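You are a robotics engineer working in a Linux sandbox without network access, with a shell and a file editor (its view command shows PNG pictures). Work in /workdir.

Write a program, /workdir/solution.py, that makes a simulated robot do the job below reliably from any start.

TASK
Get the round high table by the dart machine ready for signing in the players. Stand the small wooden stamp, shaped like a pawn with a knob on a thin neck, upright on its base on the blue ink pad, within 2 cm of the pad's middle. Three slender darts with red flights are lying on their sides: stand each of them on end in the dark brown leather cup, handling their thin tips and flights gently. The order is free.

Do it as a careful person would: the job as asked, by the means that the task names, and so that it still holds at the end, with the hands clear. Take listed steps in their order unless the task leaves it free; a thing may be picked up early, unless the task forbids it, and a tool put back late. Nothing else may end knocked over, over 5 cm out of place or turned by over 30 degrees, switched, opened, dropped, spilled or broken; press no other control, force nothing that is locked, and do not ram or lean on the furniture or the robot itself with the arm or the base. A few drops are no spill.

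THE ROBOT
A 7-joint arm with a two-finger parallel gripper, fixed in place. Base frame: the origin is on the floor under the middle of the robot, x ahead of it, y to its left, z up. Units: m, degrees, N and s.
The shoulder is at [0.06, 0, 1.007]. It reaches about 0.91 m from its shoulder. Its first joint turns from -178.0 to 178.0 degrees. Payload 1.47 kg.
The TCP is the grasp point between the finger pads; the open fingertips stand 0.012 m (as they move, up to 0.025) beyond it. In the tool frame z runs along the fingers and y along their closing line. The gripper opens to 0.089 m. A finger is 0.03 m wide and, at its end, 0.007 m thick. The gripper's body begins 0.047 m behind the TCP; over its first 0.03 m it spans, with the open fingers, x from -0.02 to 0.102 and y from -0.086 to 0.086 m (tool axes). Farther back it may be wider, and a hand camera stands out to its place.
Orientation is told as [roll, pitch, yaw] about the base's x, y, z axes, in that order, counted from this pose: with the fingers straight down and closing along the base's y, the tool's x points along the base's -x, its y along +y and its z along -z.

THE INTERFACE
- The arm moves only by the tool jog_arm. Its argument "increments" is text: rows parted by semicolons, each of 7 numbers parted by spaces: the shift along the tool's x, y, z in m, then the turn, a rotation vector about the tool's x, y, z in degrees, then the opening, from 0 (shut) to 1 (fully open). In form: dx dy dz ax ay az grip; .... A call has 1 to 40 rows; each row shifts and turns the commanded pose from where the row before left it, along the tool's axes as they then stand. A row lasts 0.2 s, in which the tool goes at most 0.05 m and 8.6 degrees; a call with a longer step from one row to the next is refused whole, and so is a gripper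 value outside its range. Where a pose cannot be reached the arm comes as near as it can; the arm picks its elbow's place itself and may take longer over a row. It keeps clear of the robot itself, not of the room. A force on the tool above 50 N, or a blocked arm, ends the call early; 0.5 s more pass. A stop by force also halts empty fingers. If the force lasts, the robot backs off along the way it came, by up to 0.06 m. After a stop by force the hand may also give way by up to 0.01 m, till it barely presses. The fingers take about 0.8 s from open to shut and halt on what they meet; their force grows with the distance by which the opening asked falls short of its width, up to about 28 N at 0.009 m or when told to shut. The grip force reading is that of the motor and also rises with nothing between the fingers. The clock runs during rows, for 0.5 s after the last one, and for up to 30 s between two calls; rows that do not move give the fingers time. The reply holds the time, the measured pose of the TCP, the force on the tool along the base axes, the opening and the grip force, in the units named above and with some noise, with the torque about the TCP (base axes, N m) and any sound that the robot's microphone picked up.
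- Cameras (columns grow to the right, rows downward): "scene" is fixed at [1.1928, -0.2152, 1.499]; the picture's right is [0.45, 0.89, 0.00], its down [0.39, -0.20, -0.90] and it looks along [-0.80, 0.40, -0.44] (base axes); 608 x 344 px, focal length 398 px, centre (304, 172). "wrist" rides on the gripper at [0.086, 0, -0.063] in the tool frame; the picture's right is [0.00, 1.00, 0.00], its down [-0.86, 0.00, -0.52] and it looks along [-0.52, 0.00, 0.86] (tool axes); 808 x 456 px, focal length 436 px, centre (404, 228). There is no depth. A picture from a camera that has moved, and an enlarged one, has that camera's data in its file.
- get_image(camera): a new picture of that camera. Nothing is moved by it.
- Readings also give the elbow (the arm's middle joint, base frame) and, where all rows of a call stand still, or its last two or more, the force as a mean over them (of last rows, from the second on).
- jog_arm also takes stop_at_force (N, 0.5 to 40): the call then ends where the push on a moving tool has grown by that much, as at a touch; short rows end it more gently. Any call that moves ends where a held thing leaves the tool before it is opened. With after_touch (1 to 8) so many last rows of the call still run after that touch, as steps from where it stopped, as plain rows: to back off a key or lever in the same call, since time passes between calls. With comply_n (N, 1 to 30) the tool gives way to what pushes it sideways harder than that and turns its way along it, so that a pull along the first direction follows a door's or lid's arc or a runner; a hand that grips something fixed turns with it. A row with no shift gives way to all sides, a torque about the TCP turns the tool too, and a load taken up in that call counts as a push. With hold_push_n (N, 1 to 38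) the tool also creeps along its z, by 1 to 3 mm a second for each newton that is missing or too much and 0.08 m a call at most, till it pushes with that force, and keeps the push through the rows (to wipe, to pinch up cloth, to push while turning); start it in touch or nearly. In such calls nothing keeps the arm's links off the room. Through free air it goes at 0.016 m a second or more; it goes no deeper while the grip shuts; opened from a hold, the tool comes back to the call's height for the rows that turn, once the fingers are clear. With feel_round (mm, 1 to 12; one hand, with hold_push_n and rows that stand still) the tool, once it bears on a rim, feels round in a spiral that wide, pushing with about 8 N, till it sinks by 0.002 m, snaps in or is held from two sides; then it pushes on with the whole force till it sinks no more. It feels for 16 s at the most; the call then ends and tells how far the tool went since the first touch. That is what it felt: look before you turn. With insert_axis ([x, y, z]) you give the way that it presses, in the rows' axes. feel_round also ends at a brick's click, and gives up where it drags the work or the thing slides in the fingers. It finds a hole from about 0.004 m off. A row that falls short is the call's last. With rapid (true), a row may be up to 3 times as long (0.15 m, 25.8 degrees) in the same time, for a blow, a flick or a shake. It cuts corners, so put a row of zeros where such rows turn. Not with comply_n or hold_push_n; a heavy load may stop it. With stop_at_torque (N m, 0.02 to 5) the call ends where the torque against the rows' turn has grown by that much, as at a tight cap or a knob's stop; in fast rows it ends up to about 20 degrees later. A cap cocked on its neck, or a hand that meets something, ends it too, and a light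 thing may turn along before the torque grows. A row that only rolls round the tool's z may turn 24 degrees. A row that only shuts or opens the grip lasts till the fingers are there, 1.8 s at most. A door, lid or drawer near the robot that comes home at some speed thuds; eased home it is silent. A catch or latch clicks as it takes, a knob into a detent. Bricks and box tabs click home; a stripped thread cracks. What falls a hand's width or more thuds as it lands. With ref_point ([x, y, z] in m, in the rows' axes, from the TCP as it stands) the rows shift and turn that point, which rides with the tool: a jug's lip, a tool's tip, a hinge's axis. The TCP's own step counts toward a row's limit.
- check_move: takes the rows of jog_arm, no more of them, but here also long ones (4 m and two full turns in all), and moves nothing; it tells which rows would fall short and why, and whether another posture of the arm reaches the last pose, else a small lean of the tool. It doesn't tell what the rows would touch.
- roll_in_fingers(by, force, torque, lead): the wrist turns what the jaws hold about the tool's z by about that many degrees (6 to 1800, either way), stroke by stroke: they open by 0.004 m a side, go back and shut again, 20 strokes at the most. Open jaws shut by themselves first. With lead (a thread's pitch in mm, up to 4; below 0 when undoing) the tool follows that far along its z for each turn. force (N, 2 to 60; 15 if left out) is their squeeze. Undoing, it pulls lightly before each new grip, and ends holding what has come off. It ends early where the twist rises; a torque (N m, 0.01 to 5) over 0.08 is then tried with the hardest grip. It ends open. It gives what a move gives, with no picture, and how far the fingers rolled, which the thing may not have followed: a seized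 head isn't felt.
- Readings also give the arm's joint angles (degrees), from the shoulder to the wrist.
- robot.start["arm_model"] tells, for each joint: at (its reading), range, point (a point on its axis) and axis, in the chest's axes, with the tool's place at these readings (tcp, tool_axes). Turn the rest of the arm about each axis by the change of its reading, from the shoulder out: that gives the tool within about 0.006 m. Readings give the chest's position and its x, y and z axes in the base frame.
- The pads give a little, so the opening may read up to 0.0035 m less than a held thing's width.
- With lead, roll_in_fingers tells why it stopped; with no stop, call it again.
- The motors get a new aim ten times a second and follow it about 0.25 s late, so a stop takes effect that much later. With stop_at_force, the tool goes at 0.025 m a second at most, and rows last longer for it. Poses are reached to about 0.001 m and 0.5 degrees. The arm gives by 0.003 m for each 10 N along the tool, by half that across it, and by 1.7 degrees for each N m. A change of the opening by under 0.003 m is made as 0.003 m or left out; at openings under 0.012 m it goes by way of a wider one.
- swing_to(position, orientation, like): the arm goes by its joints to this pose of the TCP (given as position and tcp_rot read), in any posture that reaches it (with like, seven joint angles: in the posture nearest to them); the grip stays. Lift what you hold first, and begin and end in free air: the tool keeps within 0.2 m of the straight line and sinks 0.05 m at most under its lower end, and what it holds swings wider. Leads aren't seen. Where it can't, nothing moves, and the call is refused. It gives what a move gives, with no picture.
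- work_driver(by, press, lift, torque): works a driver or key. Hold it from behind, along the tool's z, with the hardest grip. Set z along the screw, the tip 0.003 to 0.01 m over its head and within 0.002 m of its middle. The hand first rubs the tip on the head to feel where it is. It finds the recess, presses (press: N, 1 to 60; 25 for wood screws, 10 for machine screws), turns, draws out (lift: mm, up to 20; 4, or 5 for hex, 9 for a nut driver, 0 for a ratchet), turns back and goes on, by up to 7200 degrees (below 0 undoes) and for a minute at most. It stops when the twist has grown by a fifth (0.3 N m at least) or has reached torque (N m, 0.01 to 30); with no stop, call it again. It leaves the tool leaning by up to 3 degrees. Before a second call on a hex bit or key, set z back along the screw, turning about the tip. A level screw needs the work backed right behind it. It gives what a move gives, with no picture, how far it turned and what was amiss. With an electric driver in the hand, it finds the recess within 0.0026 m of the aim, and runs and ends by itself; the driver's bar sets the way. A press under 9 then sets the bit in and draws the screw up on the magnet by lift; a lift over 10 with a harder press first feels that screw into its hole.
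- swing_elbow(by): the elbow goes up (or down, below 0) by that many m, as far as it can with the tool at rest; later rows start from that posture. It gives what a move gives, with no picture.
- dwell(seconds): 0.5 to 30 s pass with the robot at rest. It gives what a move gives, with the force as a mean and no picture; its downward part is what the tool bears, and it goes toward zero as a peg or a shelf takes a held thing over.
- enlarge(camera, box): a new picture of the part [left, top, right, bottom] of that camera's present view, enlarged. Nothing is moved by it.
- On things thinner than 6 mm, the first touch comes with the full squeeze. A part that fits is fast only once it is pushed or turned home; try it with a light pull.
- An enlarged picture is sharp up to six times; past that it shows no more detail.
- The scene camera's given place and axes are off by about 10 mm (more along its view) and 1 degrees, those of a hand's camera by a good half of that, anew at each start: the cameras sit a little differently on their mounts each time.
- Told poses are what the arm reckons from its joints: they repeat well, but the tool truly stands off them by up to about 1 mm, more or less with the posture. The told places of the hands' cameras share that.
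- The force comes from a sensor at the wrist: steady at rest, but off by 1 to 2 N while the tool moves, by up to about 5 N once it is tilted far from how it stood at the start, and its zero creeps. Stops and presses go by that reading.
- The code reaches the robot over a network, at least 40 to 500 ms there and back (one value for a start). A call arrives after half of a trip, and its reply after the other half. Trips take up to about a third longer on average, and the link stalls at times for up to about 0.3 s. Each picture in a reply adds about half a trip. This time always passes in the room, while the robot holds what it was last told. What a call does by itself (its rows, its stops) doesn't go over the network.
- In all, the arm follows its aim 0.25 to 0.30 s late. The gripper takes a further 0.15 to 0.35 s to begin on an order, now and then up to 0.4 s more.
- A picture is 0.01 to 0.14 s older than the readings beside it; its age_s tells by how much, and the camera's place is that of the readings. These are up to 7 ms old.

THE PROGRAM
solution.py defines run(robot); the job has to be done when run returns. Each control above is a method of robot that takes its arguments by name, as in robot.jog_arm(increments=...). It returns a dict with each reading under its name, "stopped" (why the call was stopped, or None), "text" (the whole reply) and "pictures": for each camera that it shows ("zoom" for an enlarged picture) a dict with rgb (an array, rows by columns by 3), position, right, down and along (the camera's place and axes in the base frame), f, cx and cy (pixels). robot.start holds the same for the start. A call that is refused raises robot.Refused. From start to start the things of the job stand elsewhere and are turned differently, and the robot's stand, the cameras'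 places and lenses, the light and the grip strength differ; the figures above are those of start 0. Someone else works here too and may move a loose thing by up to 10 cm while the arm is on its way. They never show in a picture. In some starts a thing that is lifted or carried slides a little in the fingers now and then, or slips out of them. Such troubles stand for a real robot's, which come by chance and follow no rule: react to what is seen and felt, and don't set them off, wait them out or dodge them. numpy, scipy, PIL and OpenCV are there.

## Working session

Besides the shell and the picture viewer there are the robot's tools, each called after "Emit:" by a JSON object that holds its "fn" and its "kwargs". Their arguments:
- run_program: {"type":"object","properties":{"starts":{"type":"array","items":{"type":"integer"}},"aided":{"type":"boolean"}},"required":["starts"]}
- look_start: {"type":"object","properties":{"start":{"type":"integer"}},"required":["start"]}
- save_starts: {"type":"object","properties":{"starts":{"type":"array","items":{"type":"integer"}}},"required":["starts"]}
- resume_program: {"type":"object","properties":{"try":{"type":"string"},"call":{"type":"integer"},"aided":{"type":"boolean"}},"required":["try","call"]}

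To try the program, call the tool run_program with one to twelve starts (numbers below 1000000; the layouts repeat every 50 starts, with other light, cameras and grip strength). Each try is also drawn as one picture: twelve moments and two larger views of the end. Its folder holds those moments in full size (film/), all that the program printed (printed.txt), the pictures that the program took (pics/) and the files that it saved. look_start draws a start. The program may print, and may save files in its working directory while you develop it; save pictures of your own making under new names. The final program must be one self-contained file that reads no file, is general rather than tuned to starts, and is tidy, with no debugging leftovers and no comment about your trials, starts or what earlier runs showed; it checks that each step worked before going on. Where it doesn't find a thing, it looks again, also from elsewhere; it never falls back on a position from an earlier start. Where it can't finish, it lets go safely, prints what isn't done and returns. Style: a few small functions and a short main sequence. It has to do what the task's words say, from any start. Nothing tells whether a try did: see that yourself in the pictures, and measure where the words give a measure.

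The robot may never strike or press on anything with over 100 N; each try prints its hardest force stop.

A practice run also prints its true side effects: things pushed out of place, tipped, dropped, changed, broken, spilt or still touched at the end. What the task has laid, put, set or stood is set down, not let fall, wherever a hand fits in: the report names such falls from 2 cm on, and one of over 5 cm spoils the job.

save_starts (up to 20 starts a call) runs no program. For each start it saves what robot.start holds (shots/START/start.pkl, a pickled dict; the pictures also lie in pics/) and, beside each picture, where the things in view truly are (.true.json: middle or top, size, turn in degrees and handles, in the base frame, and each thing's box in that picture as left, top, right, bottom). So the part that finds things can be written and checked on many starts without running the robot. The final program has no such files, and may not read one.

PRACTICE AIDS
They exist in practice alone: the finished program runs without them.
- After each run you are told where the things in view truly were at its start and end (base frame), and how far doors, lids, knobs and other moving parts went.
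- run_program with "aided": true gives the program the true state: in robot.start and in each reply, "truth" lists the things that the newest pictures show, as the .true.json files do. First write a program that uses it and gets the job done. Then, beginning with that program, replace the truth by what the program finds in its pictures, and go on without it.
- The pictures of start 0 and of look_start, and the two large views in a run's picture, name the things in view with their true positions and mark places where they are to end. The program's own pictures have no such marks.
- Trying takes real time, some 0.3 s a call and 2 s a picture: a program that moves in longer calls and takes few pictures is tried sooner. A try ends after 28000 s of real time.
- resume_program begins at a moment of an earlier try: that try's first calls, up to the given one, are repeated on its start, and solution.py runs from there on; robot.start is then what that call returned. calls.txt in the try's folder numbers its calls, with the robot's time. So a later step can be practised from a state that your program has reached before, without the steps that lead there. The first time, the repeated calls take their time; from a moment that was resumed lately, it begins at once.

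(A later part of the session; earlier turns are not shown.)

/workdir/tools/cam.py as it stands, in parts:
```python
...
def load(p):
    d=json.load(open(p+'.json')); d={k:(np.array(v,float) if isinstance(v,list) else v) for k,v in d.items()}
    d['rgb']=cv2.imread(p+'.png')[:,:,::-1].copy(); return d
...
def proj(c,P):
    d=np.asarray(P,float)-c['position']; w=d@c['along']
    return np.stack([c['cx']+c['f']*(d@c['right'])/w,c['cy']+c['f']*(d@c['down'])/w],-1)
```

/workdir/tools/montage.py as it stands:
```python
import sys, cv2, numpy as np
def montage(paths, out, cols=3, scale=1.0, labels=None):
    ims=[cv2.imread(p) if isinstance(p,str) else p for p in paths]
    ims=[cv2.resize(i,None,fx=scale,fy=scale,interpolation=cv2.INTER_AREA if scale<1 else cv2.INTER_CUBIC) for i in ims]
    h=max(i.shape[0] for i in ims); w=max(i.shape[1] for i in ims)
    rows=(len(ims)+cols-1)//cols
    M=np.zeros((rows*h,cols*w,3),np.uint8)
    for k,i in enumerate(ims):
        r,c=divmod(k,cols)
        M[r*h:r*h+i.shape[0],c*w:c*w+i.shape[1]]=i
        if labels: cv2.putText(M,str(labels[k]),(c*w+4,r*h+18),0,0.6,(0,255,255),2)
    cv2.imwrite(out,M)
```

```bash
cd /workdir; cat > dev/kin0.py <<'E'
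import numpy as np, cv2, pickle, time
from scipy.spatial.transform import Rotation as Rot
DOWN = np.diag([-1.0, 1.0, -1.0]); UP=np.array([0,0,1.0])
def rot_of(rpy): return Rot.from_euler("xyz", rpy, degrees=True).as_matrix() @ DOWN
def rpy_of(R): return Rot.from_matrix(R @ DOWN).as_euler("xyz", degrees=True)
def unit(v): v=np.asarray(v,float); return v/np.linalg.norm(v,axis=-1,keepdims=True)
def rv(axis,deg): return Rot.from_rotvec(unit(axis)*np.radians(deg)).as_matrix()
def heading(deg): return np.array([np.cos(np.radians(deg)),np.sin(np.radians(deg)),0])
def frame(z,x):
    z=unit(z); x=unit(x-z*(z@x)); return np.column_stack([x,np.cross(z,x),z])
class Kin:
    def __init__(s,start):
        m=start['arm_model']; o=np.array(start['chest position'])
        s.at=np.radians(m['at']); s.lo,s.hi=np.radians(m['range']).T
        s.P=np.array(m['point'])+o; s.A=unit(m['axis']); s.tcp=np.array(m['tcp'])+o
        s.T=Rot.from_matrix(np.array(m['tool_axes']).T).as_matrix()
    def fk(s,q):
        q=np.atleast_2d(q); n=len(q); R=np.tile(np.eye(3),(n,1,1)); t=np.zeros((n,3)); P=[];A=[]
        for j in range(7):
            P.append(R@s.P[j]+t); A.append(R@s.A[j])
            R=R@Rot.from_rotvec(np.outer(q[:,j]-s.at[j],s.A[j])).as_matrix(); t=P[-1]-R@s.P[j]
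        return R@s.tcp+t,R@s.T,np.stack(P,1),np.stack(A,1)
    def ik(s,p,R,q,it=60,bias=0.0):
        q=np.array(np.broadcast_to(q,(len(p),7)))
        for k in range(it):
            t,T,P,A=s.fk(q)
            e=np.hstack([p-t,0.3*Rot.from_matrix(R@T.transpose(0,2,1)).as_rotvec()])
            J=np.concatenate([np.cross(A,t[:,None]-P),0.3*A],2).transpose(0,2,1)
            h=np.zeros_like(q)
            if k<it-10: h[:,2]=-bias*q[:,2]
            e2=e-(J@h[...,None])[...,0]
            d=h+(J.transpose(0,2,1)@np.linalg.solve(J@J.transpose(0,2,1)+4e-4*np.eye(6),e2[...,None]))[...,0]
            d*=np.minimum(1,0.4/np.abs(d).max(1,keepdims=True).clip(1e-9))
            q=q+d; q[:,6]=(q[:,6]+np.pi)%(2*np.pi)-np.pi
            q[:,:6]=np.clip(q[:,:6],np.maximum(s.lo,[-9,-9,-9,np.radians(28),-9,-9,-9])[:6],s.hi[:6])
        return q,np.linalg.norm(e,axis=1)
    def solve(s,p,R,bias=0.3):
        p=np.atleast_2d(p); R=np.reshape(R,(-1,3,3))
        q=np.tile(np.radians([0,10,0,70,0,80,0.]),(len(p),1)); q[:,0]=np.arctan2(p[:,1],p[:,0]-.06)
        t,T,_,_=s.fk(q); q[:,6]=np.arctan2((R[:,:,0]*T[:,:,1]).sum(1),(R[:,:,0]*T[:,:,0]).sum(1))
        return s.ik(p,R,q,bias=bias)
def rows_to(p0,R0,p1,R1,grip,step=0.04,turn=8.0):
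    w=Rot.from_matrix(R0.T@R1).as_rotvec()
    n=int(max(1,np.ceil(np.linalg.norm(p1-p0)/step),np.ceil(np.degrees(np.linalg.norm(w))/turn)))
    out=[]
    for k in range(n):
        R=R0@Rot.from_rotvec(w*k/n).as_matrix()
        out.append([*(R.T@(p1-p0)/n),*np.degrees(w/n),grip])
    return out
def txt(rows): return "; ".join(" ".join(f"{v:.5f}" for v in r) for r in rows)
class A:
    def __init__(s,robot): s.r=robot; s.last=robot.start; s.grip=1.0; s.k=Kin(robot.start)
    @property
    def p(s): return np.array(s.last['position'],float)
    @property
    def R(s): return rot_of(s.last['tcp_rot'])
    def show(s,tag,p=None):
        l=s.last
        extra=[x for x in l['text'].split('\n') if x.split(':')[0] not in ('time','position','tcp_rot','force','wrist_torque','opening','grip_force','joint angles','elbow','chest position','chest axes','joints allow a turn about the tool\'s z of')]
        print(tag,l['time'],l['position'],'' if p is None else np.round(1000*(s.p-p),1),l['tcp_rot'],'F',l['force'],'op',l['opening'],l['grip_force'],'q',l['joint angles'],l['stopped'],extra)
    def go(s,p,R=None,grip=None,step=0.04,turn=8.0,**kw):
        if grip is not None: s.grip=grip
        R=s.R if R is None else R
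        s.last=s.r.jog_arm(increments=txt(rows_to(s.p,s.R,np.asarray(p,float),R,s.grip,step,turn)),**kw)
        s.show('go',p); return s.last
    def jaws(s,w):
        s.grip=w/0.089; s.last=s.r.jog_arm(increments=txt([[0]*6+[s.grip]])); s.show('jaws')
    def swing(s,p,R):
        q,e=s.k.solve(p,R); print('  ik',np.round(np.degrees(q[0]),1),e.round(4))
        s.last=s.r.swing_to(position=[float(x) for x in p],orientation=[float(x) for x in rpy_of(R)],like=[float(x) for x in np.degrees(q[0])]); s.show('swing',p)
    def truth(s,name,cam='scene'):
        r=s.r.get_image(camera=cam); return [t for t in r['truth'] if name in t['name']]
    def zoom(s,P,half=0.12):
        c=s.r.start['pictures']['scene']; d=np.asarray(P)-c['position']; w=d@c['along']
        u=c['cx']+c['f']*(d@c['right'])/w; v=c['cy']+c['f']*(d@c['down'])/w; h=c['f']*half/w
        return s.r.enlarge(camera='scene',box=[int(max(0,u-h)),int(max(0,v-h*.57)),int(min(608,u+h)),int(min(344,v+h*.57))])
E
python3 - <<'E'
import sys; sys.path.insert(0,'dev')
from kin0 import *
import json
s=pickle.load(open('shots/0/start.pkl','rb')); k=Kin(s)
# for every dart: min roll needed, and whether alpha=45 / 30 toward tip reachable
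for i in range(40):
    T=json.load(open(f'shots/{i}/pics/000_scene.true.json'))['things']; o=[]
    for d in T:
        if 'dart' not in d['name']: continue
        t=-heading(d['yaw']); g=np.array(d['centre'])+t*0.03; g[2]=0.988
        c=[(a,r) for r in (0,5,-5,10,-10,15,-15,20,-20,25,-25,30,-30) for a in (45,30,15,0,-15,-30,-45,-55,55)]
        Rs=np.array([rv(t,r)@frame(np.sin(np.radians(a))*t-np.cos(np.radians(a))*UP,t) for a,r in c])
        q,e=k.solve(g-0.025*Rs[:,:,2]+0.015*np.sign([a for a,r in c])[:,None]*Rs[:,:,0],Rs)
        ok=[x for x,y in zip(c,e) if y<5e-4]
        o.append(str(ok[0]) if ok else 'NONE')
    print(i,o,end=' ;  ')
E
```

```text
0 ['(30, 5)', '(45, 0)', '(45, 0)'] ;  1 ['(45, 0)', '(55, 25)', '(55, -5)'] ;  2 ['(-30, 0)', '(45, 0)', '(45, 0)'] ;  3 ['(45, 0)', '(45, 0)', '(45, 0)'] ;  4 ['(45, 0)', '(-15, 0)', '(45, 0)'] ;  5 ['(45, 0)', '(45, 0)', '(45, 0)'] ;  6 ['(-15, 0)', '(45, 0)', '(45, 0)'] ;  7 ['(15, 0)', '(45, 0)', '(45, 0)'] ;  8 ['(15, 0)', '(-30, 0)', '(45, 0)'] ;  9 ['(0, 0)', '(30, 0)', '(15, 0)'] ;  10 ['(45, 0)', '(45, 0)', '(-30, -20)'] ;  11 ['(-45, 0)', '(45, 0)', '(45, 0)'] ;  12 ['(-30, -5)', '(45, 0)', '(-30, 0)'] ;  13 ['(-15, 0)', '(45, 0)', '(45, 0)'] ;  14 ['(30, 0)', '(45, 0)', '(45, 0)'] ;  15 ['(45, 0)', '(45, 0)', '(45, 0)'] ;  16 ['(45, 0)', '(0, 0)', '(-45, 0)'] ;  17 ['(45, 0)', '(15, 0)', '(0, 0)'] ;  18 ['(30, 10)', '(45, 0)', '(0, 0)'] ;  19 ['(45, 0)', '(45, 0)', '(45, 0)'] ;  20 ['(45, 0)', '(15, 0)', '(45, 0)'] ;  21 ['(0, 0)', '(45, 0)', '(45, 0)'] ;  22 ['(45, 0)', '(45, 0)', '(45, 0)'] ;  23 ['(30, 0)', '(45, 0)', '(45, 0)'] ;  24 ['(45, 0)', '(45, 0)', '(45, 0)'] ;  25 ['(45, 0)', '(45, 0)', '(45, 0)'] ;  26 ['(45, 0)', '(45, 0)', '(-30, 0)'] ;  27 ['(45, 0)', '(0, 0)', '(45, 0)'] ;  28 ['(-30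, 0)', '(45, 0)', '(45, 0)'] ;  29 ['(-15, 0)', '(45, 0)', '(45, 0)'] ;  30 ['(30, 0)', '(45, 0)', '(45, 0)'] ;  31 ['(45, 0)', '(45, 0)', '(45, 0)'] ;  32 ['(30, 0)', '(45, 0)', '(45, 0)'] ;  33 ['(45, 0)', '(-30, 0)', '(45, 0)'] ;  34 ['(-30, 0)', '(45, 0)', '(45, 0)'] ;  35 ['(45, 0)', '(45, 0)', '(-15, 0)'] ;  36 ['(45, 0)', '(45, 0)', '(-30, 0)'] ;  37 ['(-15, 0)', '(45, 0)', '(45, 0)'] ;  38 ['(45, 0)', '(45, 0)', '(-30, 0)'] ;  39 ['(30, 0)', '(45, 0)', '(45, 0)'] ;  
```

```bash
cd /workdir; cat dev/kin0.py > solution.py; cat >> solution.py <<'E'
def run(robot):
    a=A(robot)
    T=robot.start['truth']
    Z=0.987
    a.jaws(0.028)
    for k,sg in ((1,0.070),(2,0.045)):
        darts=a.truth('dart'); darts.sort(key=lambda d:d['centre'][1])
        d=[x for x in darts if x['tilt']<20][0]; print(d)
        c=np.array(d['centre']); t=-heading(d['yaw'])
        al=np.radians(45); R=frame(np.sin(al)*t-np.cos(al)*UP,t)
        corner=np.array([-.015,0,.024])
        g=c+(0.0615-sg)*t; g[2]=Z
        p=g-R@corner
        a.swing(p+[0,0,.12],R)
        a.go(p+[0,0,.012],R); robot.get_image(camera='wrist')
        a.go(p-[0,0,.01],R,step=0.002,stop_at_force=3)
        a.last=robot.dwell(seconds=0.5); a.show('dwell'); print('corner',a.p+a.R@corner)
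        a.zoom(g,0.06)
        a.go(a.p+[0,0,.002],R)
        a.jaws(0.0); a.zoom(g,0.06); robot.get_image(camera='wrist')
        pg=a.p; Rg=a.R
        front=Rg.T@(c+0.0615*t-pg); ax=Rg.T@t
        a.go(a.p+[0,0,.16],R); robot.get_image(camera='wrist'); a.zoom(g+[0,0,.16],0.09)
        h=heading(-70)
        R2=frame(np.sin(al)*h-np.cos(al)*UP,-UP)
        print('axis',R2@ax)
        if k==1:
            spot=np.array([0.42,-0.34,Z])
            a.swing(spot+[0,0,.12]-R2@front,R2)
            a.go(spot+[0,0,.03]-R2@front,R2)
            a.go(spot+[0,0,-.005]-R2@front,R2,step=0.002,stop_at_force=2); print('front',a.p+a.R@front)
            a.zoom(spot+[0,0,.05],0.13); robot.get_image(camera='wrist')
            a.go(spot+[0,0,.15]-R2@front,R2)
        cup=np.array(a.truth('cup')[0]['centre']); cup[2]=Z
        spot=cup+0.018*h
        if k==1: a.go(spot+[0,0,.15]-R2@front,R2)
        else: a.swing(spot+[0,0,.15]-R2@front,R2)
        robot.get_image(camera='wrist')
        a.go(spot+[0,0,.06]-R2@front,R2); robot.get_image(camera='wrist')
        a.go(spot+[0,0,.0]-R2@front,R2,step=0.003,stop_at_force=2); print('front',a.p+a.R@front)
        a.zoom(spot+[0,0,.09],0.13); robot.get_image(camera='wrist')
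        a.go(a.p+[0,0,.001],R2)
        a.jaws(0.016); a.zoom(spot+[0,0,.09],0.13)
        a.go(a.p-0.08*R2[:,2]+[0,0,.02],R2); a.zoom(spot+[0,0,.09],0.13); robot.get_image(camera='wrist')
        a.go(a.p+[0,0,.06],R2,grip=0.028/0.089)
        print(a.truth('dart'))
E
```

```text
(no output)
```

Emit:
{"fn": "run_program", "kwargs": {"starts": [3], "aided": true}}

```text
start 3: the program ran to its end; ended at 86 s after 67 calls; force stops 0; side effects: dart is still touched; dart is still touched; picture: runs/004_start3/film.png
truly, at the start (base frame, m): rubber stamp middle [0.62, -0.074, 1.026], turned 180.0 degrees; ink pad middle [0.498, -0.054, 0.994], turned 85.0 degrees; soft-tip dart middle [0.611, -0.31, 0.992], turned 179.0 degrees; dice cup middle [0.334, -0.209, 1.032], turned -87.0 degrees; soft-tip dart middle [0.533, -0.377, 0.992], turned -177.0 degrees; soft-tip dart middle [0.533, -0.457, 0.992], turned 178.0 degrees
truly, at the end (base frame, m): rubber stamp middle [0.62, -0.074, 1.026], turned 180.0 degrees; ink pad middle [0.498, -0.054, 0.994], turned 85.0 degrees; soft-tip dart middle [0.611, -0.31, 0.992], turned 179.0 degrees; dice cup middle [0.336, -0.211, 1.032], turned -87.0 degrees; soft-tip dart middle [0.329, -0.17, 1.192], turned 151.0 degrees; soft-tip dart middle [0.34, -0.172, 1.189], turned 141.0 degrees
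4.9, -177.3] F [-0.5, -0.6, -1.0] op 0.0282 0.1 q [-43.4, 8.8, -2.7, 110.6, 54.3, 41.8, -85.0] None []
jaws 62.5 [0.5439, -0.3766, 1.0178]  [-0.4, 44.9, -177.3] F [-0.4, -0.6, -0.9] op 0.009 28.3 q [-43.4, 8.8, -2.7, 110.6, 54.3, 41.7, -85.0] None ['mean force: [-0.34, -0.58, -0.94]']
go 65.6 [0.5441, -0.3758, 1.1783] [0.2 0.8 0.5] [0.2, 44.6, -176.5] F [-0.7, -0.6, -0.4] op 0.009 27.9 q [-43.1, 4.9, -5.4, 91.7, 40.5, 59.0, -65.6] None []
axis [-8.81703124e-04  1.52183816e-03 -9.99998453e-01]
  ik [ -17.5  -50.8    2.   136.6  -36.3   68.7 -120.1] [0.]
swing 70.7 [0.3297, -0.1972, 1.1872] [ 0.3  0.5 -0.4] [-0.1, -44.8, -69.9] F [-0.3, -0.4, -0.4] op 0.009 28.3 q [-16.4, -50.7, 1.5, 136.4, -36.8, 69.3, -119.6] None []
go 72.9 [0.3294, -0.1979, 1.0981] [-0.  -0.2  0.5] [0.3, -45.3, -70.3] F [-0.2, 0.0, -0.3] op 0.009 27.9 q [-16.6, -54.6, 0.3, 152.1, -41.3, 59.2, -111.8] None []
go 75.6 [0.3297, -0.1982, 1.087] [ 0.3 -0.5 49.4] [0.3, -45.1, -70.3] F [-0.3, -0.1, -0.3] op 0.009 28.0 q [-16.7, -54.5, 0.1, 153.7, -41.9, 58.0, -110.7] stopped in row 6: the force on the tool changed by as much as was asked; the commanded pose now lies on the row's line, as far along as the tool got ["stopped in row 6: the force on the tool changed by as much as was asked; the commanded pose now lies on the row's line, as far along as the tool got"]
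front [ 0.33860795 -0.22241541  1.03640667]
go 77.9 [0.3294, -0.1983, 1.0883] [-0.3 -0.1  0.3] [0.3, -45.2, -70.3] F [-0.4, 0.0, -0.5] op 0.009 27.8 q [-16.7, -54.6, 0.1, 153.6, -42.0, 58.1, -110.8] None []
jaws 79.4 [0.3297, -0.1983, 1.0884]  [-0.6, -44.9, -69.6] F [-0.4, 0.0, -0.4] op 0.0163 0.2 q [-16.6, -54.1, 0.2, 153.1, -41.8, 58.7, -111.2] None ['mean force: [-0.44, -0.13, -0.4]']
go 81.6 [0.3094, -0.1448, 1.1643] [-1.   0.3 -0.7] [0.2, -45.2, -70.2] F [-0.4, -0.2, -0.9] op 0.0163 0.1 q [-12.7, -58.2, 7.4, 142.4, -34.0, 74.6, -114.4] None []
go 84.8 [0.3096, -0.1449, 1.2243] [ 0.2 -0.1  0. ] [0.2, -45.1, -69.8] F [-0.5, -0.2, -0.7] op 0.0285 0.0 q [-14.0, -53.9, 7.6, 130.9, -32.9, 79.9, -119.3] None []
[{'name': 'soft-tip dart', 'centre': [0.611, -0.31, 0.992], 'size': [0.123, 0.03, 0.01], 'yaw': 179.0, 'tilt': 0, 'foot_top_z': [0.987, 0.997]}, {'name': 'soft-tip dart', 'centre': [0.329, -0.17, 1.192], 'size': [0.123, 0.03, 0.01], 'yaw': 151.0, 'tilt': 96, 'foot_top_z': [1.13, 1.255]}, {'name': 'soft-tip dart', 'centre': [0.34, -0.172, 1.189], 'size': [0.123, 0.03, 0.01], 'yaw': 141.0, 'tilt': 96, 'foot_top_z': [1.127, 1.251]}]
```

```bash
cd /workdir; cut -c1-210 runs/004_start3/printed.txt | head -36; ls runs/004_start3/pics/*.png | xargs -n1 basename | tr '\n' ' '; python3 -c "
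import sys,glob; sys.path.insert(0,'tools')
from montage import *
f=sorted(glob.glob('runs/004_start3/pics/*.png'))
f=[x for x in f if 'scene' not in x][1:16]
montage([cv2.resize(cv2.imread(x),(608,344)) for x in f],'view/m.png',3,1,[x.split('/')[-1] for x in f])
"
```

```text
jaws 1.8 [0.3128, -0.0697, 1.2681]  [0.0, 0.0, 0.0] F [0.1, -0.1, 0.0] op 0.0275 0.0 q [-96.3, -42.4, 32.2, 87.5, 26.7, 127.0, 125.5] None ['mean force: [0.02, -0.02, -0.01]']
{'name': 'soft-tip dart', 'centre': [0.533, -0.457, 0.992], 'size': [0.123, 0.03, 0.01], 'yaw': 178.0, 'tilt': 0, 'foot_top_z': [0.987, 0.997]}
  ik [-54.7  12.1   0.   89.3  42.8  55.9 -70.2] [0.]
swing 7.4 [0.5182, -0.4566, 1.1342] [ 0.1 -0.1 -0.4] [0.0, 45.1, 178.0] F [-0.5, -0.4, -0.4] op 0.0275 0.1 q [-54.0, 12.1, -0.8, 89.4, 43.1, 56.0, -70.4] None []
go 8.9 [0.5173, -0.4565, 1.0277] [-0.8 -0.   1.1] [0.1, 45.2, 178.0] F [-0.4, -0.6, -0.9] op 0.0275 0.0 q [-53.9, 14.7, 0.7, 101.5, 51.6, 44.6, -83.3] None []
go 12.2 [0.5181, -0.4567, 1.0155] [-0.  -0.2 10.9] [0.0, 45.1, 177.9] F [-0.8, -0.4, 0.0] op 0.0275 0.0 q [-53.9, 15.5, 0.9, 102.2, 52.5, 43.6, -84.5] stopped in row 9: the force on the tool changed by as much 
dwell 13.6 [0.5181, -0.4568, 1.0155]  [0.0, 45.1, 177.9] F [-0.7, -0.4, -0.4] op 0.0275 0.1 q [-53.9, 15.5, 0.9, 102.2, 52.5, 43.6, -84.5] None ['mean force: [-0.66, -0.37, -0.33]']
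corner [ 0.52450778 -0.45703496  0.98793398]
go 15.3 [0.5183, -0.4567, 1.0174] [ 0.2  0.1 -0.1] [-0.1, 44.4, 177.9] F [-0.5, -0.6, -0.5] op 0.0275 0.1 q [-53.5, 15.5, 0.6, 101.6, 51.2, 44.0, -83.2] None []
jaws 17.0 [0.5184, -0.4566, 1.0177]  [0.0, 44.4, 177.9] F [-0.4, -0.5, -0.4] op 0.0035 24.9 q [-53.6, 15.5, 0.6, 101.6, 51.2, 44.0, -83.2] None ['mean force: [-0.43, -0.52, -0.48]']
go 20.0 [0.5175, -0.4568, 1.1764] [-0.9 -0.2 -1.3] [-0.3, 44.9, 178.2] F [-0.4, -0.6, -0.9] op 0.0035 25.2 q [-53.4, 12.9, -2.4, 81.9, 41.1, 62.2, -66.2] None []
axis [-0.00522163  0.00924331 -0.99994365]
  ik [-3.260e+01 -2.650e+01  1.000e-01  1.240e+02 -3.440e+01  4.960e+01
 -1.275e+02] [0.]
swing 24.6 [0.4119, -0.3166, 1.1836] [ 0.2 -0.1  0.2] [-0.1, -45.0, -69.8] F [-0.4, 0.1, -0.4] op 0.0035 25.7 q [-32.5, -26.6, 0.0, 124.0, -34.4, 49.6, -127.7] None []
go 26.2 [0.4121, -0.3162, 1.0961] [0.4 0.3 2.7] [0.2, -44.1, -70.1] F [0.9, -1.7, 5.6] op 0.0035 25.7 q [-34.2, -25.6, -0.3, 135.9, -40.4, 38.6, -119.2] None []
go 27.8 [0.4126, -0.3158, 1.097] [ 0.9  0.7 38.6] [0.2, -44.2, -70.0] F [-0.3, -0.6, 3.2] op 0.0035 24.7 q [-34.0, -25.6, -0.4, 135.9, -40.6, 38.5, -119.2] stopped in row 3: the force on the tool changed by as 
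front [ 0.42075836 -0.33819337  1.02028976]
go 30.5 [0.4107, -0.3143, 1.2115] [-1.   2.2 -1.9] [-0.2, -45.8, -69.9] F [-0.5, 0.6, -0.8] op 0.0035 25.5 q [-30.3, -26.6, -0.8, 120.0, -34.7, 53.4, -128.5] None []
go 32.9 [0.3316, -0.2028, 1.2129] [-0.3 -0.4 -0.5] [0.1, -45.2, -70.5] F [0.0, -0.6, -0.4] op 0.0035 24.8 q [-27.2, -49.3, 6.6, 132.3, -29.9, 67.1, -126.6] None []
go 35.0 [0.3322, -0.2024, 1.1238] [0.3 0.  0.4] [-0.1, -45.1, -69.9] F [-0.2, 0.1, -0.6] op 0.0035 25.3 q [-27.4, -53.7, 6.6, 148.4, -32.3, 56.7, -120.9] None []
go 40.6 [0.3319, -0.2023, 1.0729] [0.  0.1 9.5] [0.0, -45.0, -69.9] F [-0.4, -0.1, -0.1] op 0.0035 25.2 q [-27.6, -54.5, 6.6, 156.4, -35.0, 50.5, -116.2] stopped in row 20: the force on the tool changed by as m
front [ 0.34022986 -0.22576836  0.99653029]
go 42.9 [0.3319, -0.2022, 1.0739] [0.  0.1 0. ] [0.0, -45.0, -69.9] F [-0.4, -0.1, -0.3] op 0.0035 25.3 q [-27.5, -54.5, 6.6, 156.2, -34.9, 50.6, -116.3] None []
jaws 44.2 [0.332, -0.2022, 1.0741]  [0.0, -45.0, -69.9] F [-0.3, -0.1, 0.1] op 0.016 0.0 q [-27.5, -54.4, 6.6, 156.2, -34.9, 50.6, -116.3] None ['mean force: [-0.39, -0.1, -0.03]']
go 46.6 [0.313, -0.1494, 1.1502] [ 0.3 -0.4 -0.5] [0.0, -45.0, -69.9] F [-0.3, 0.0, -0.8] op 0.016 0.1 q [-22.3, -59.6, 11.4, 145.3, -28.2, 68.5, -119.6] None []
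go 49.0 [0.312, -0.1498, 1.2104] [-1.  -0.4  0.2] [-0.1, -44.9, -69.9] F [-0.6, -0.3, -0.1] op 0.0282 0.0 q [-24.2, -55.7, 11.4, 134.0, -26.9, 74.2, -124.4] None []
[{'name': 'soft-tip dart', 'centre': [0.611, -0.31, 0.992], 'size': [0.123, 0.03, 0.01], 'yaw': 179.0, 'tilt': 0, 'foot_top_z': [0.987, 0.997]}, {'name': 'soft-tip dart', 'centre': [0.533, -0.377, 0.992], 'size
{'name': 'soft-tip dart', 'centre': [0.533, -0.377, 0.992], 'size': [0.123, 0.03, 0.01], 'yaw': -177.0, 'tilt': 0, 'foot_top_z': [0.987, 0.997]}
  ik [-47.7   4.5  -0.   99.   43.2  53.1 -70.2] [0.]
swing 52.7 [0.5428, -0.377, 1.1343] [-0.3 -0.5 -0.3] [-0.4, 44.8, -177.4] F [-0.4, -0.5, -0.7] op 0.0282 0.0 q [-44.2, 4.6, -3.8, 98.7, 43.3, 53.5, -69.9] None []
go 54.2 [0.5437, -0.3764, 1.0267] [0.6 0.1 0.1] [0.5, 45.3, -176.6] F [-1.0, -0.5, -1.6] op 0.0282 0.1 q [-43.4, 7.9, -2.7, 110.5, 53.9, 41.9, -84.6] None []
go 57.5 [0.5438, -0.3765, 1.0156] [ 0.7 -0.  11. ] [0.1, 45.2, -176.9] F [-0.5, -0.5, 0.1] op 0.0282 0.1 q [-43.4, 8.8, -2.6, 111.1, 55.2, 41.1, -86.0] stopped in row 9: the force on the tool changed by as much
dwell 58.9 [0.5438, -0.3764, 1.0156]  [0.2, 45.2, -176.9] F [-0.7, -0.5, -0.4] op 0.0282 0.1 q [-43.4, 8.7, -2.6, 111.1, 55.1, 41.1, -86.0] None ['mean force: [-0.54, -0.55, -0.32]']
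corner [ 0.55025516 -0.3761343   0.98804532]
go 60.7 [0.5438, -0.3766, 1.0175] [ 0.  -0.2 -0.1] [-0.4, 44.9, -177.3] F [-0.5, -0.6, -1.0] op 0.0282 0.1 q [-43.4, 8.8, -2.7, 110.6, 54.3, 41.8, -85.0] None []
000_scene.png 000_wrist.png 002_scene.png 006_wrist.png 010_zoom.png 013_zoom.png 014_wrist.png 017_wrist.png 018_zoom.png 023_zoom.png 024_wrist.png 026_scene.png 028_wrist.png 030_wrist.png 033_zoom.png 034_wrist.png 037_zoom.png 040_zoom.png 041_wrist.png 043_scene.png 044_scene.png 047_wrist.png 051_zoom.png 054_zoom.png 056_wrist.png 058_wrist.png 059_zoom.png 060_scene.png 062_wrist.png 065_wrist.png 067_zoom.png 068_wrist.png 072_zoom.png 074_zoom.png 075_wrist.png 078_scene.png 
```

View /workdir/view/m.png

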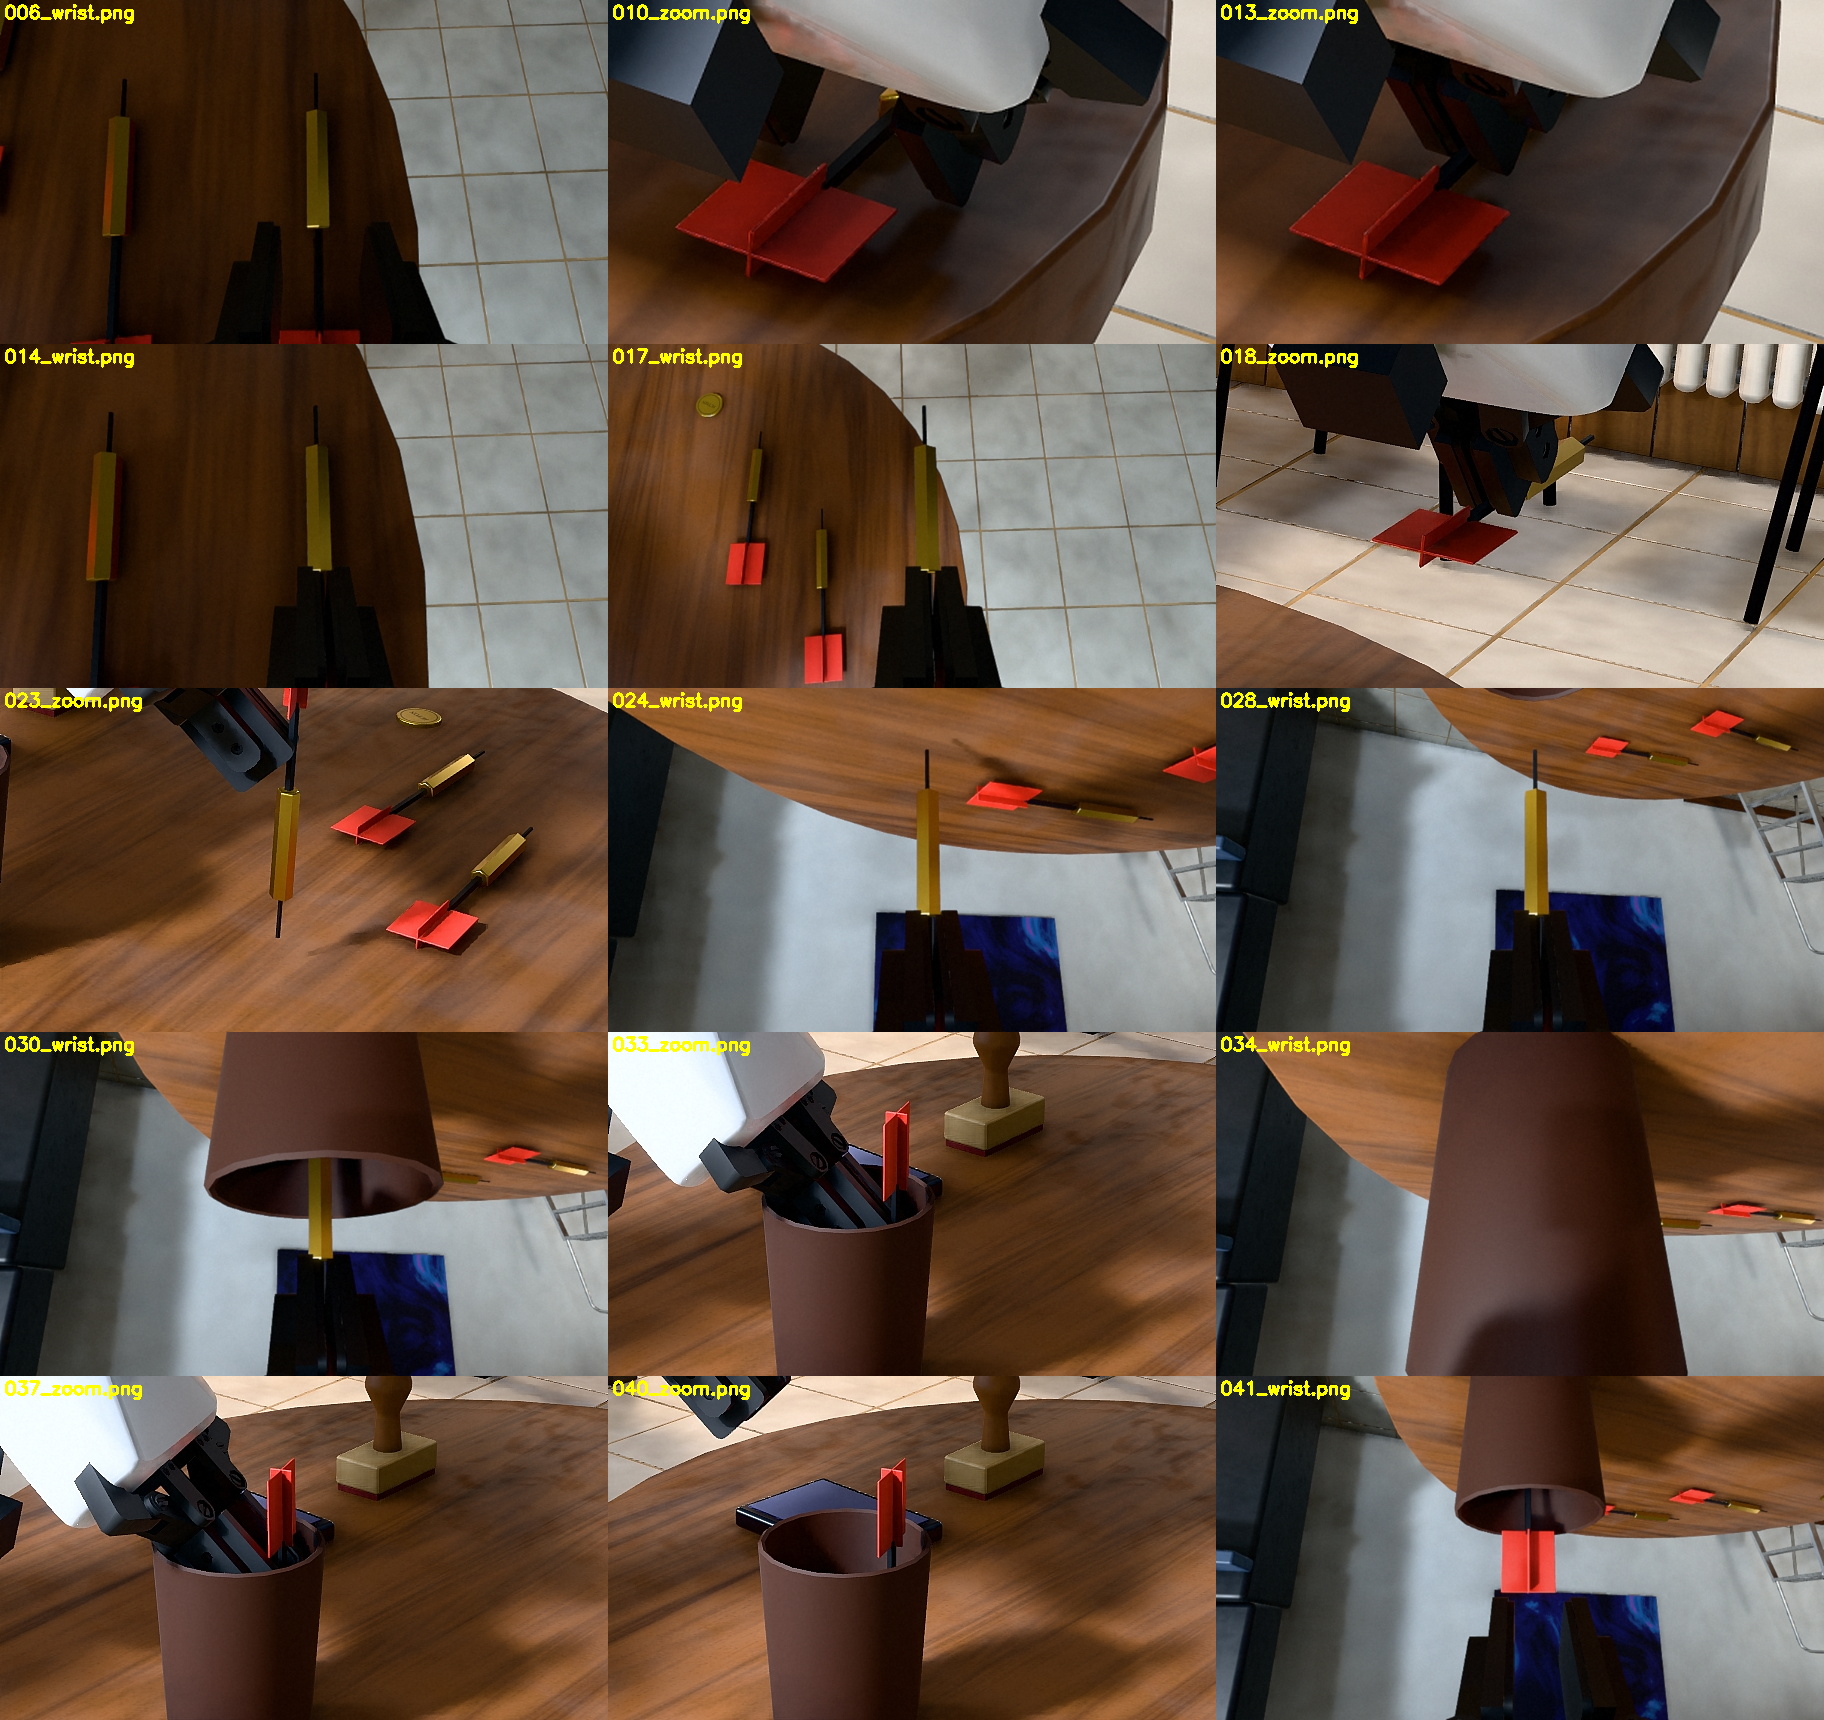

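```bash
cd /workdir; python3 -c "
import sys,glob; sys.path.insert(0,'tools')
from montage import *
f=['runs/004_start3/pics/%s.png'%x for x in '058_wrist 059_zoom 067_zoom 072_zoom 074_zoom 075_wrist'.split()]
montage([cv2.resize(cv2.imread(x),(608,344)) for x in f],'view/m.png',3,1,[x.split('/')[-1] for x in f])
"; grep -n "tilt': [1-9]" runs/004_start3/printed.txt | head -1 | cut -c1-700
```

```text
28:[{'name': 'soft-tip dart', 'centre': [0.611, -0.31, 0.992], 'size': [0.123, 0.03, 0.01], 'yaw': 179.0, 'tilt': 0, 'foot_top_z': [0.987, 0.997]}, {'name': 'soft-tip dart', 'centre': [0.533, -0.377, 0.992], 'size': [0.123, 0.03, 0.01], 'yaw': -177.0, 'tilt': 0, 'foot_top_z': [0.987, 0.997]}, {'name': 'soft-tip dart', 'centre': [0.339, -0.225, 1.052], 'size': [0.123, 0.03, 0.01], 'yaw': -142.0, 'tilt': 90, 'foot_top_z': [0.991, 1.114]}]
```

View /workdir/view/m.png

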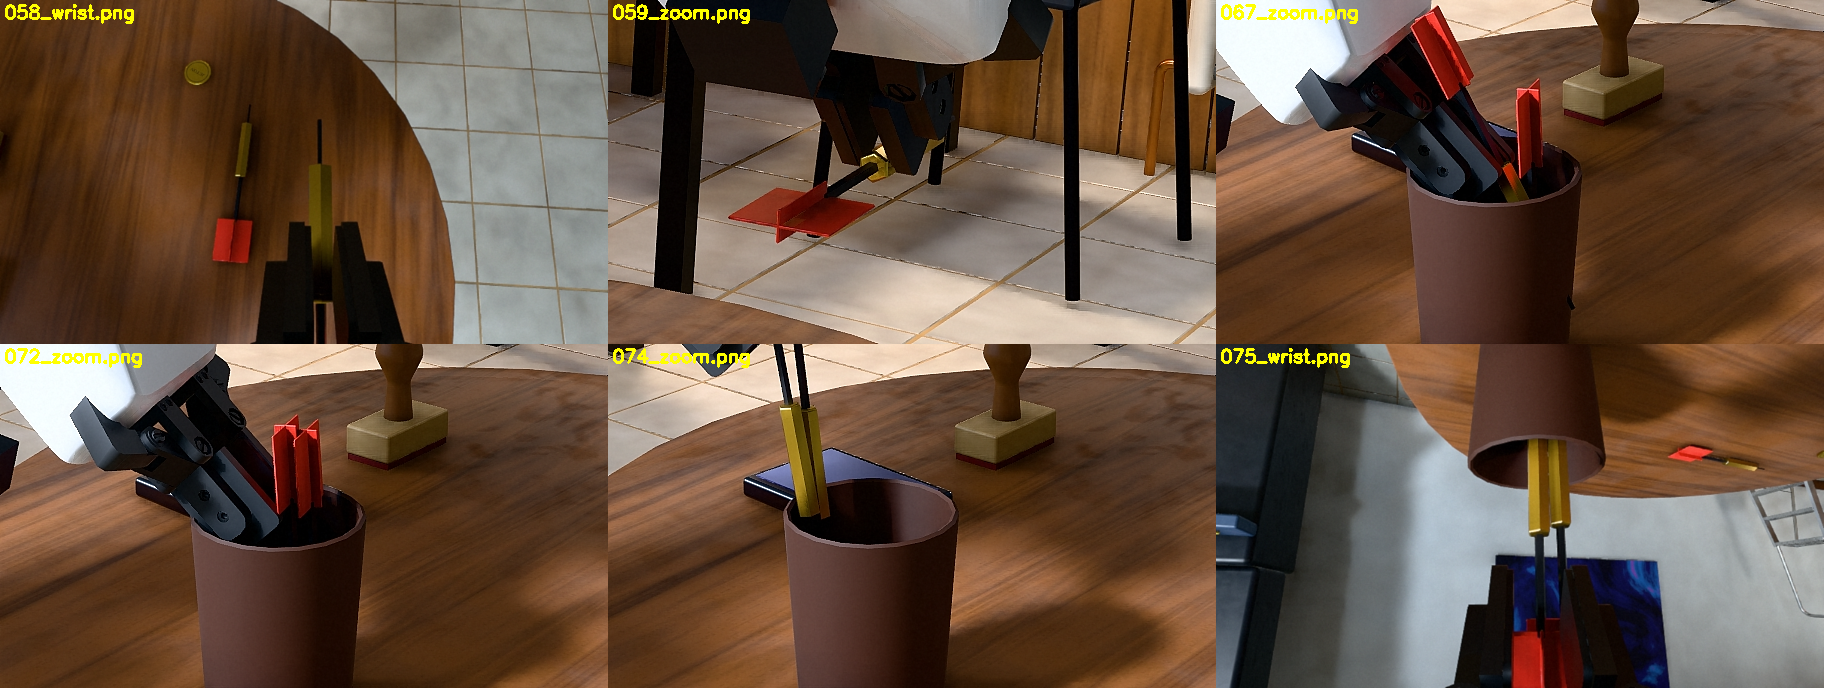

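```bash
cd /workdir; cat dev/kin0.py > solution.py; cat >> solution.py <<'E'
def run(robot):
    a=A(robot)
    sc=robot.start['pictures']['scene']; log=[]
    def snap(P,half):
        r=a.zoom(P,half); log.append((a.last['position'],a.last['tcp_rot'],a.last['joint angles'],a.last['opening'],r['pictures']['zoom']))
    a.jaws(0.016)
    P=np.array([0.5,0.2,1.2])
    v=P-sc['position']; v[2]=0; v=unit(v); s=np.cross(UP,v)
    a.swing(P,frame(-UP,s)); snap(P+[0,0,.08],0.22); snap(P+[0,0,.02],0.11)
    a.swing(P,frame(-UP,v)); snap(P+[0,0,.08],0.22); snap(P+[0,0,.02],0.11)
    a.jaws(0.045); snap(P+[0,0,.02],0.11)
    snap([0.547,0.374,1.026],0.08)
    snap([0.491,0.081,1.035],0.1)
    P=np.array([0.8,0.0,1.15])
    a.swing(P,frame(np.array([1,0,-1.]),UP)); r=robot.get_image(camera='scene'); log.append((a.last['position'],a.last['tcp_rot'],a.last['joint angles'],a.last['opening'],r['pictures']['scene']))
    pickle.dump(log,open('log.pkl','wb'))
E
```

```text
(no output)
```

Emit:
{"fn": "run_program", "kwargs": {"starts": [4]}}

```text
start 4: the program ran to its end; ended at 12 s after 13 calls; force stops 0; side effects: none; picture: runs/005_start4/film.png
truly, at the start (base frame, m): rubber stamp middle [0.547, 0.374, 1.026], turned -135.0 degrees; ink pad middle [0.505, 0.443, 0.994], turned -135.0 degrees; soft-tip dart middle [0.543, 0.282, 0.992], turned -132.0 degrees; dice cup middle [0.491, 0.081, 1.032], turned -42.0 degrees; soft-tip dart middle [0.671, 0.347, 0.992], turned 61.0 degrees; soft-tip dart middle [0.721, 0.288, 0.992], turned -142.0 degrees
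truly, at the end (base frame, m): rubber stamp middle [0.547, 0.374, 1.026], turned -135.0 degrees; ink pad middle [0.505, 0.443, 0.994], turned -135.0 degrees; soft-tip dart middle [0.543, 0.282, 0.992], turned -132.0 degrees; dice cup middle [0.491, 0.081, 1.032], turned -42.0 degrees; soft-tip dart middle [0.671, 0.347, 0.992], turned 61.0 degrees; soft-tip dart middle [0.721, 0.288, 0.992], turned -142.0 degrees
jaws 1.8 [0.2965, 0.121, 1.2684]  [0.1, 0.0, 0.0] F [0.0, -0.1, -0.1] op 0.0165 0.1 q [66.4, -29.6, -20.5, 89.3, -11.3, 118.2, -137.0] None ['mean force: [0.02, 0.01, -0.03]']
  ik [ 24.5   8.2  -0.   68.   -0.  103.9 -38.9] [0.]
swing 4.6 [0.5, 0.2002, 1.1995] [ 0.   0.2 -0.5] [-0.1, 0.1, -116.6] F [-0.3, -0.2, -0.2] op 0.0165 0.1 q [25.4, 8.0, -1.1, 68.2, 0.3, 103.7, -39.1] None []
  ik [ 24.5   8.1   0.   68.   -0.  103.9  51.1] [0.]
swing 7.6 [0.5001, 0.2001, 1.1997] [ 0.1  0.1 -0.3] [-0.1, 0.1, 153.0] F [-0.5, -0.2, 0.0] op 0.0165 0.0 q [28.8, 7.9, -5.1, 68.4, 0.8, 103.6, 50.9] None []
jaws 9.4 [0.5001, 0.2001, 1.1998]  [-0.1, 0.1, 153.1] F [-0.4, -0.2, 0.3] op 0.0455 0.0 q [28.8, 7.9, -5.1, 68.4, 0.8, 103.6, 50.8] None ['mean force: [-0.36, -0.19, 0.08]']
  ik [ 0.  22.6 -0.  78.  -0.  34.4  0. ] [0.]
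swing 12.2 [0.8001, -0.0004, 1.15] [ 0.1 -0.4  0. ] [-0.3, 45.1, 179.8] F [0.1, 0.0, 0.1] op 0.0455 0.0 q [1.6, 22.5, -2.1, 78.1, 1.6, 34.2, -0.9] None []
```

```bash
cd /workdir; d=$(ls -d runs/*start4 | tail -1); ls $d; python3 - $d <<'E'
import sys; sys.path.insert(0,'tools'); sys.path.insert(0,'dev')
from kin0 import *; from cam import *; from montage import *
log=pickle.load(open(sys.argv[1]+'/log.pkl','rb')); ims=[]
for k,(p,r,q,o,c) in enumerate(log):
    im=np.clip(255*(c['rgb'][:,:,::-1]/255.)**0.6,0,255).astype(np.uint8).copy(); im=cv2.resize(im,None,fx=1.5,fy=1.5,interpolation=cv2.INTER_CUBIC)
    R=rot_of(r); p=np.array(p)
    if k<5:
        ax=0 if k<2 else 1
        st=0.02 if k in(0,2) else 0.01
        for i in np.arange(-.12,.121,st):
            for j in np.arange(-.2,.041,st):
                l=np.zeros(3); l[ax]=i; l[2]=j
                u=proj(c,p+R@l)*1.5; cv2.circle(im,tuple(int(x) for x in u),2 if abs(i)<1e-6 or abs(j)<1e-6 else 1,(0,0,255) if abs(i)<1e-6 or abs(j)<1e-6 else (0,255,0),-1)
    if k in(5,6):
        o=np.array([[0.547,0.374,0.987],[0.491,0.081,0.987]][k-5])
        for i in np.arange(-.05,.051,.01):
            for j in np.arange(0,.101,.01):
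                u=proj(c,o+i*c['right']+j*UP)*1.5; cv2.circle(im,tuple(int(x) for x in u),1,(0,255,0),-1)
    ims.append(im)
montage(ims,'view/m.png',2,1)
E
```

```text
calls.txt
film
film.png
log.pkl
pics
printed.txt
solution.py
```

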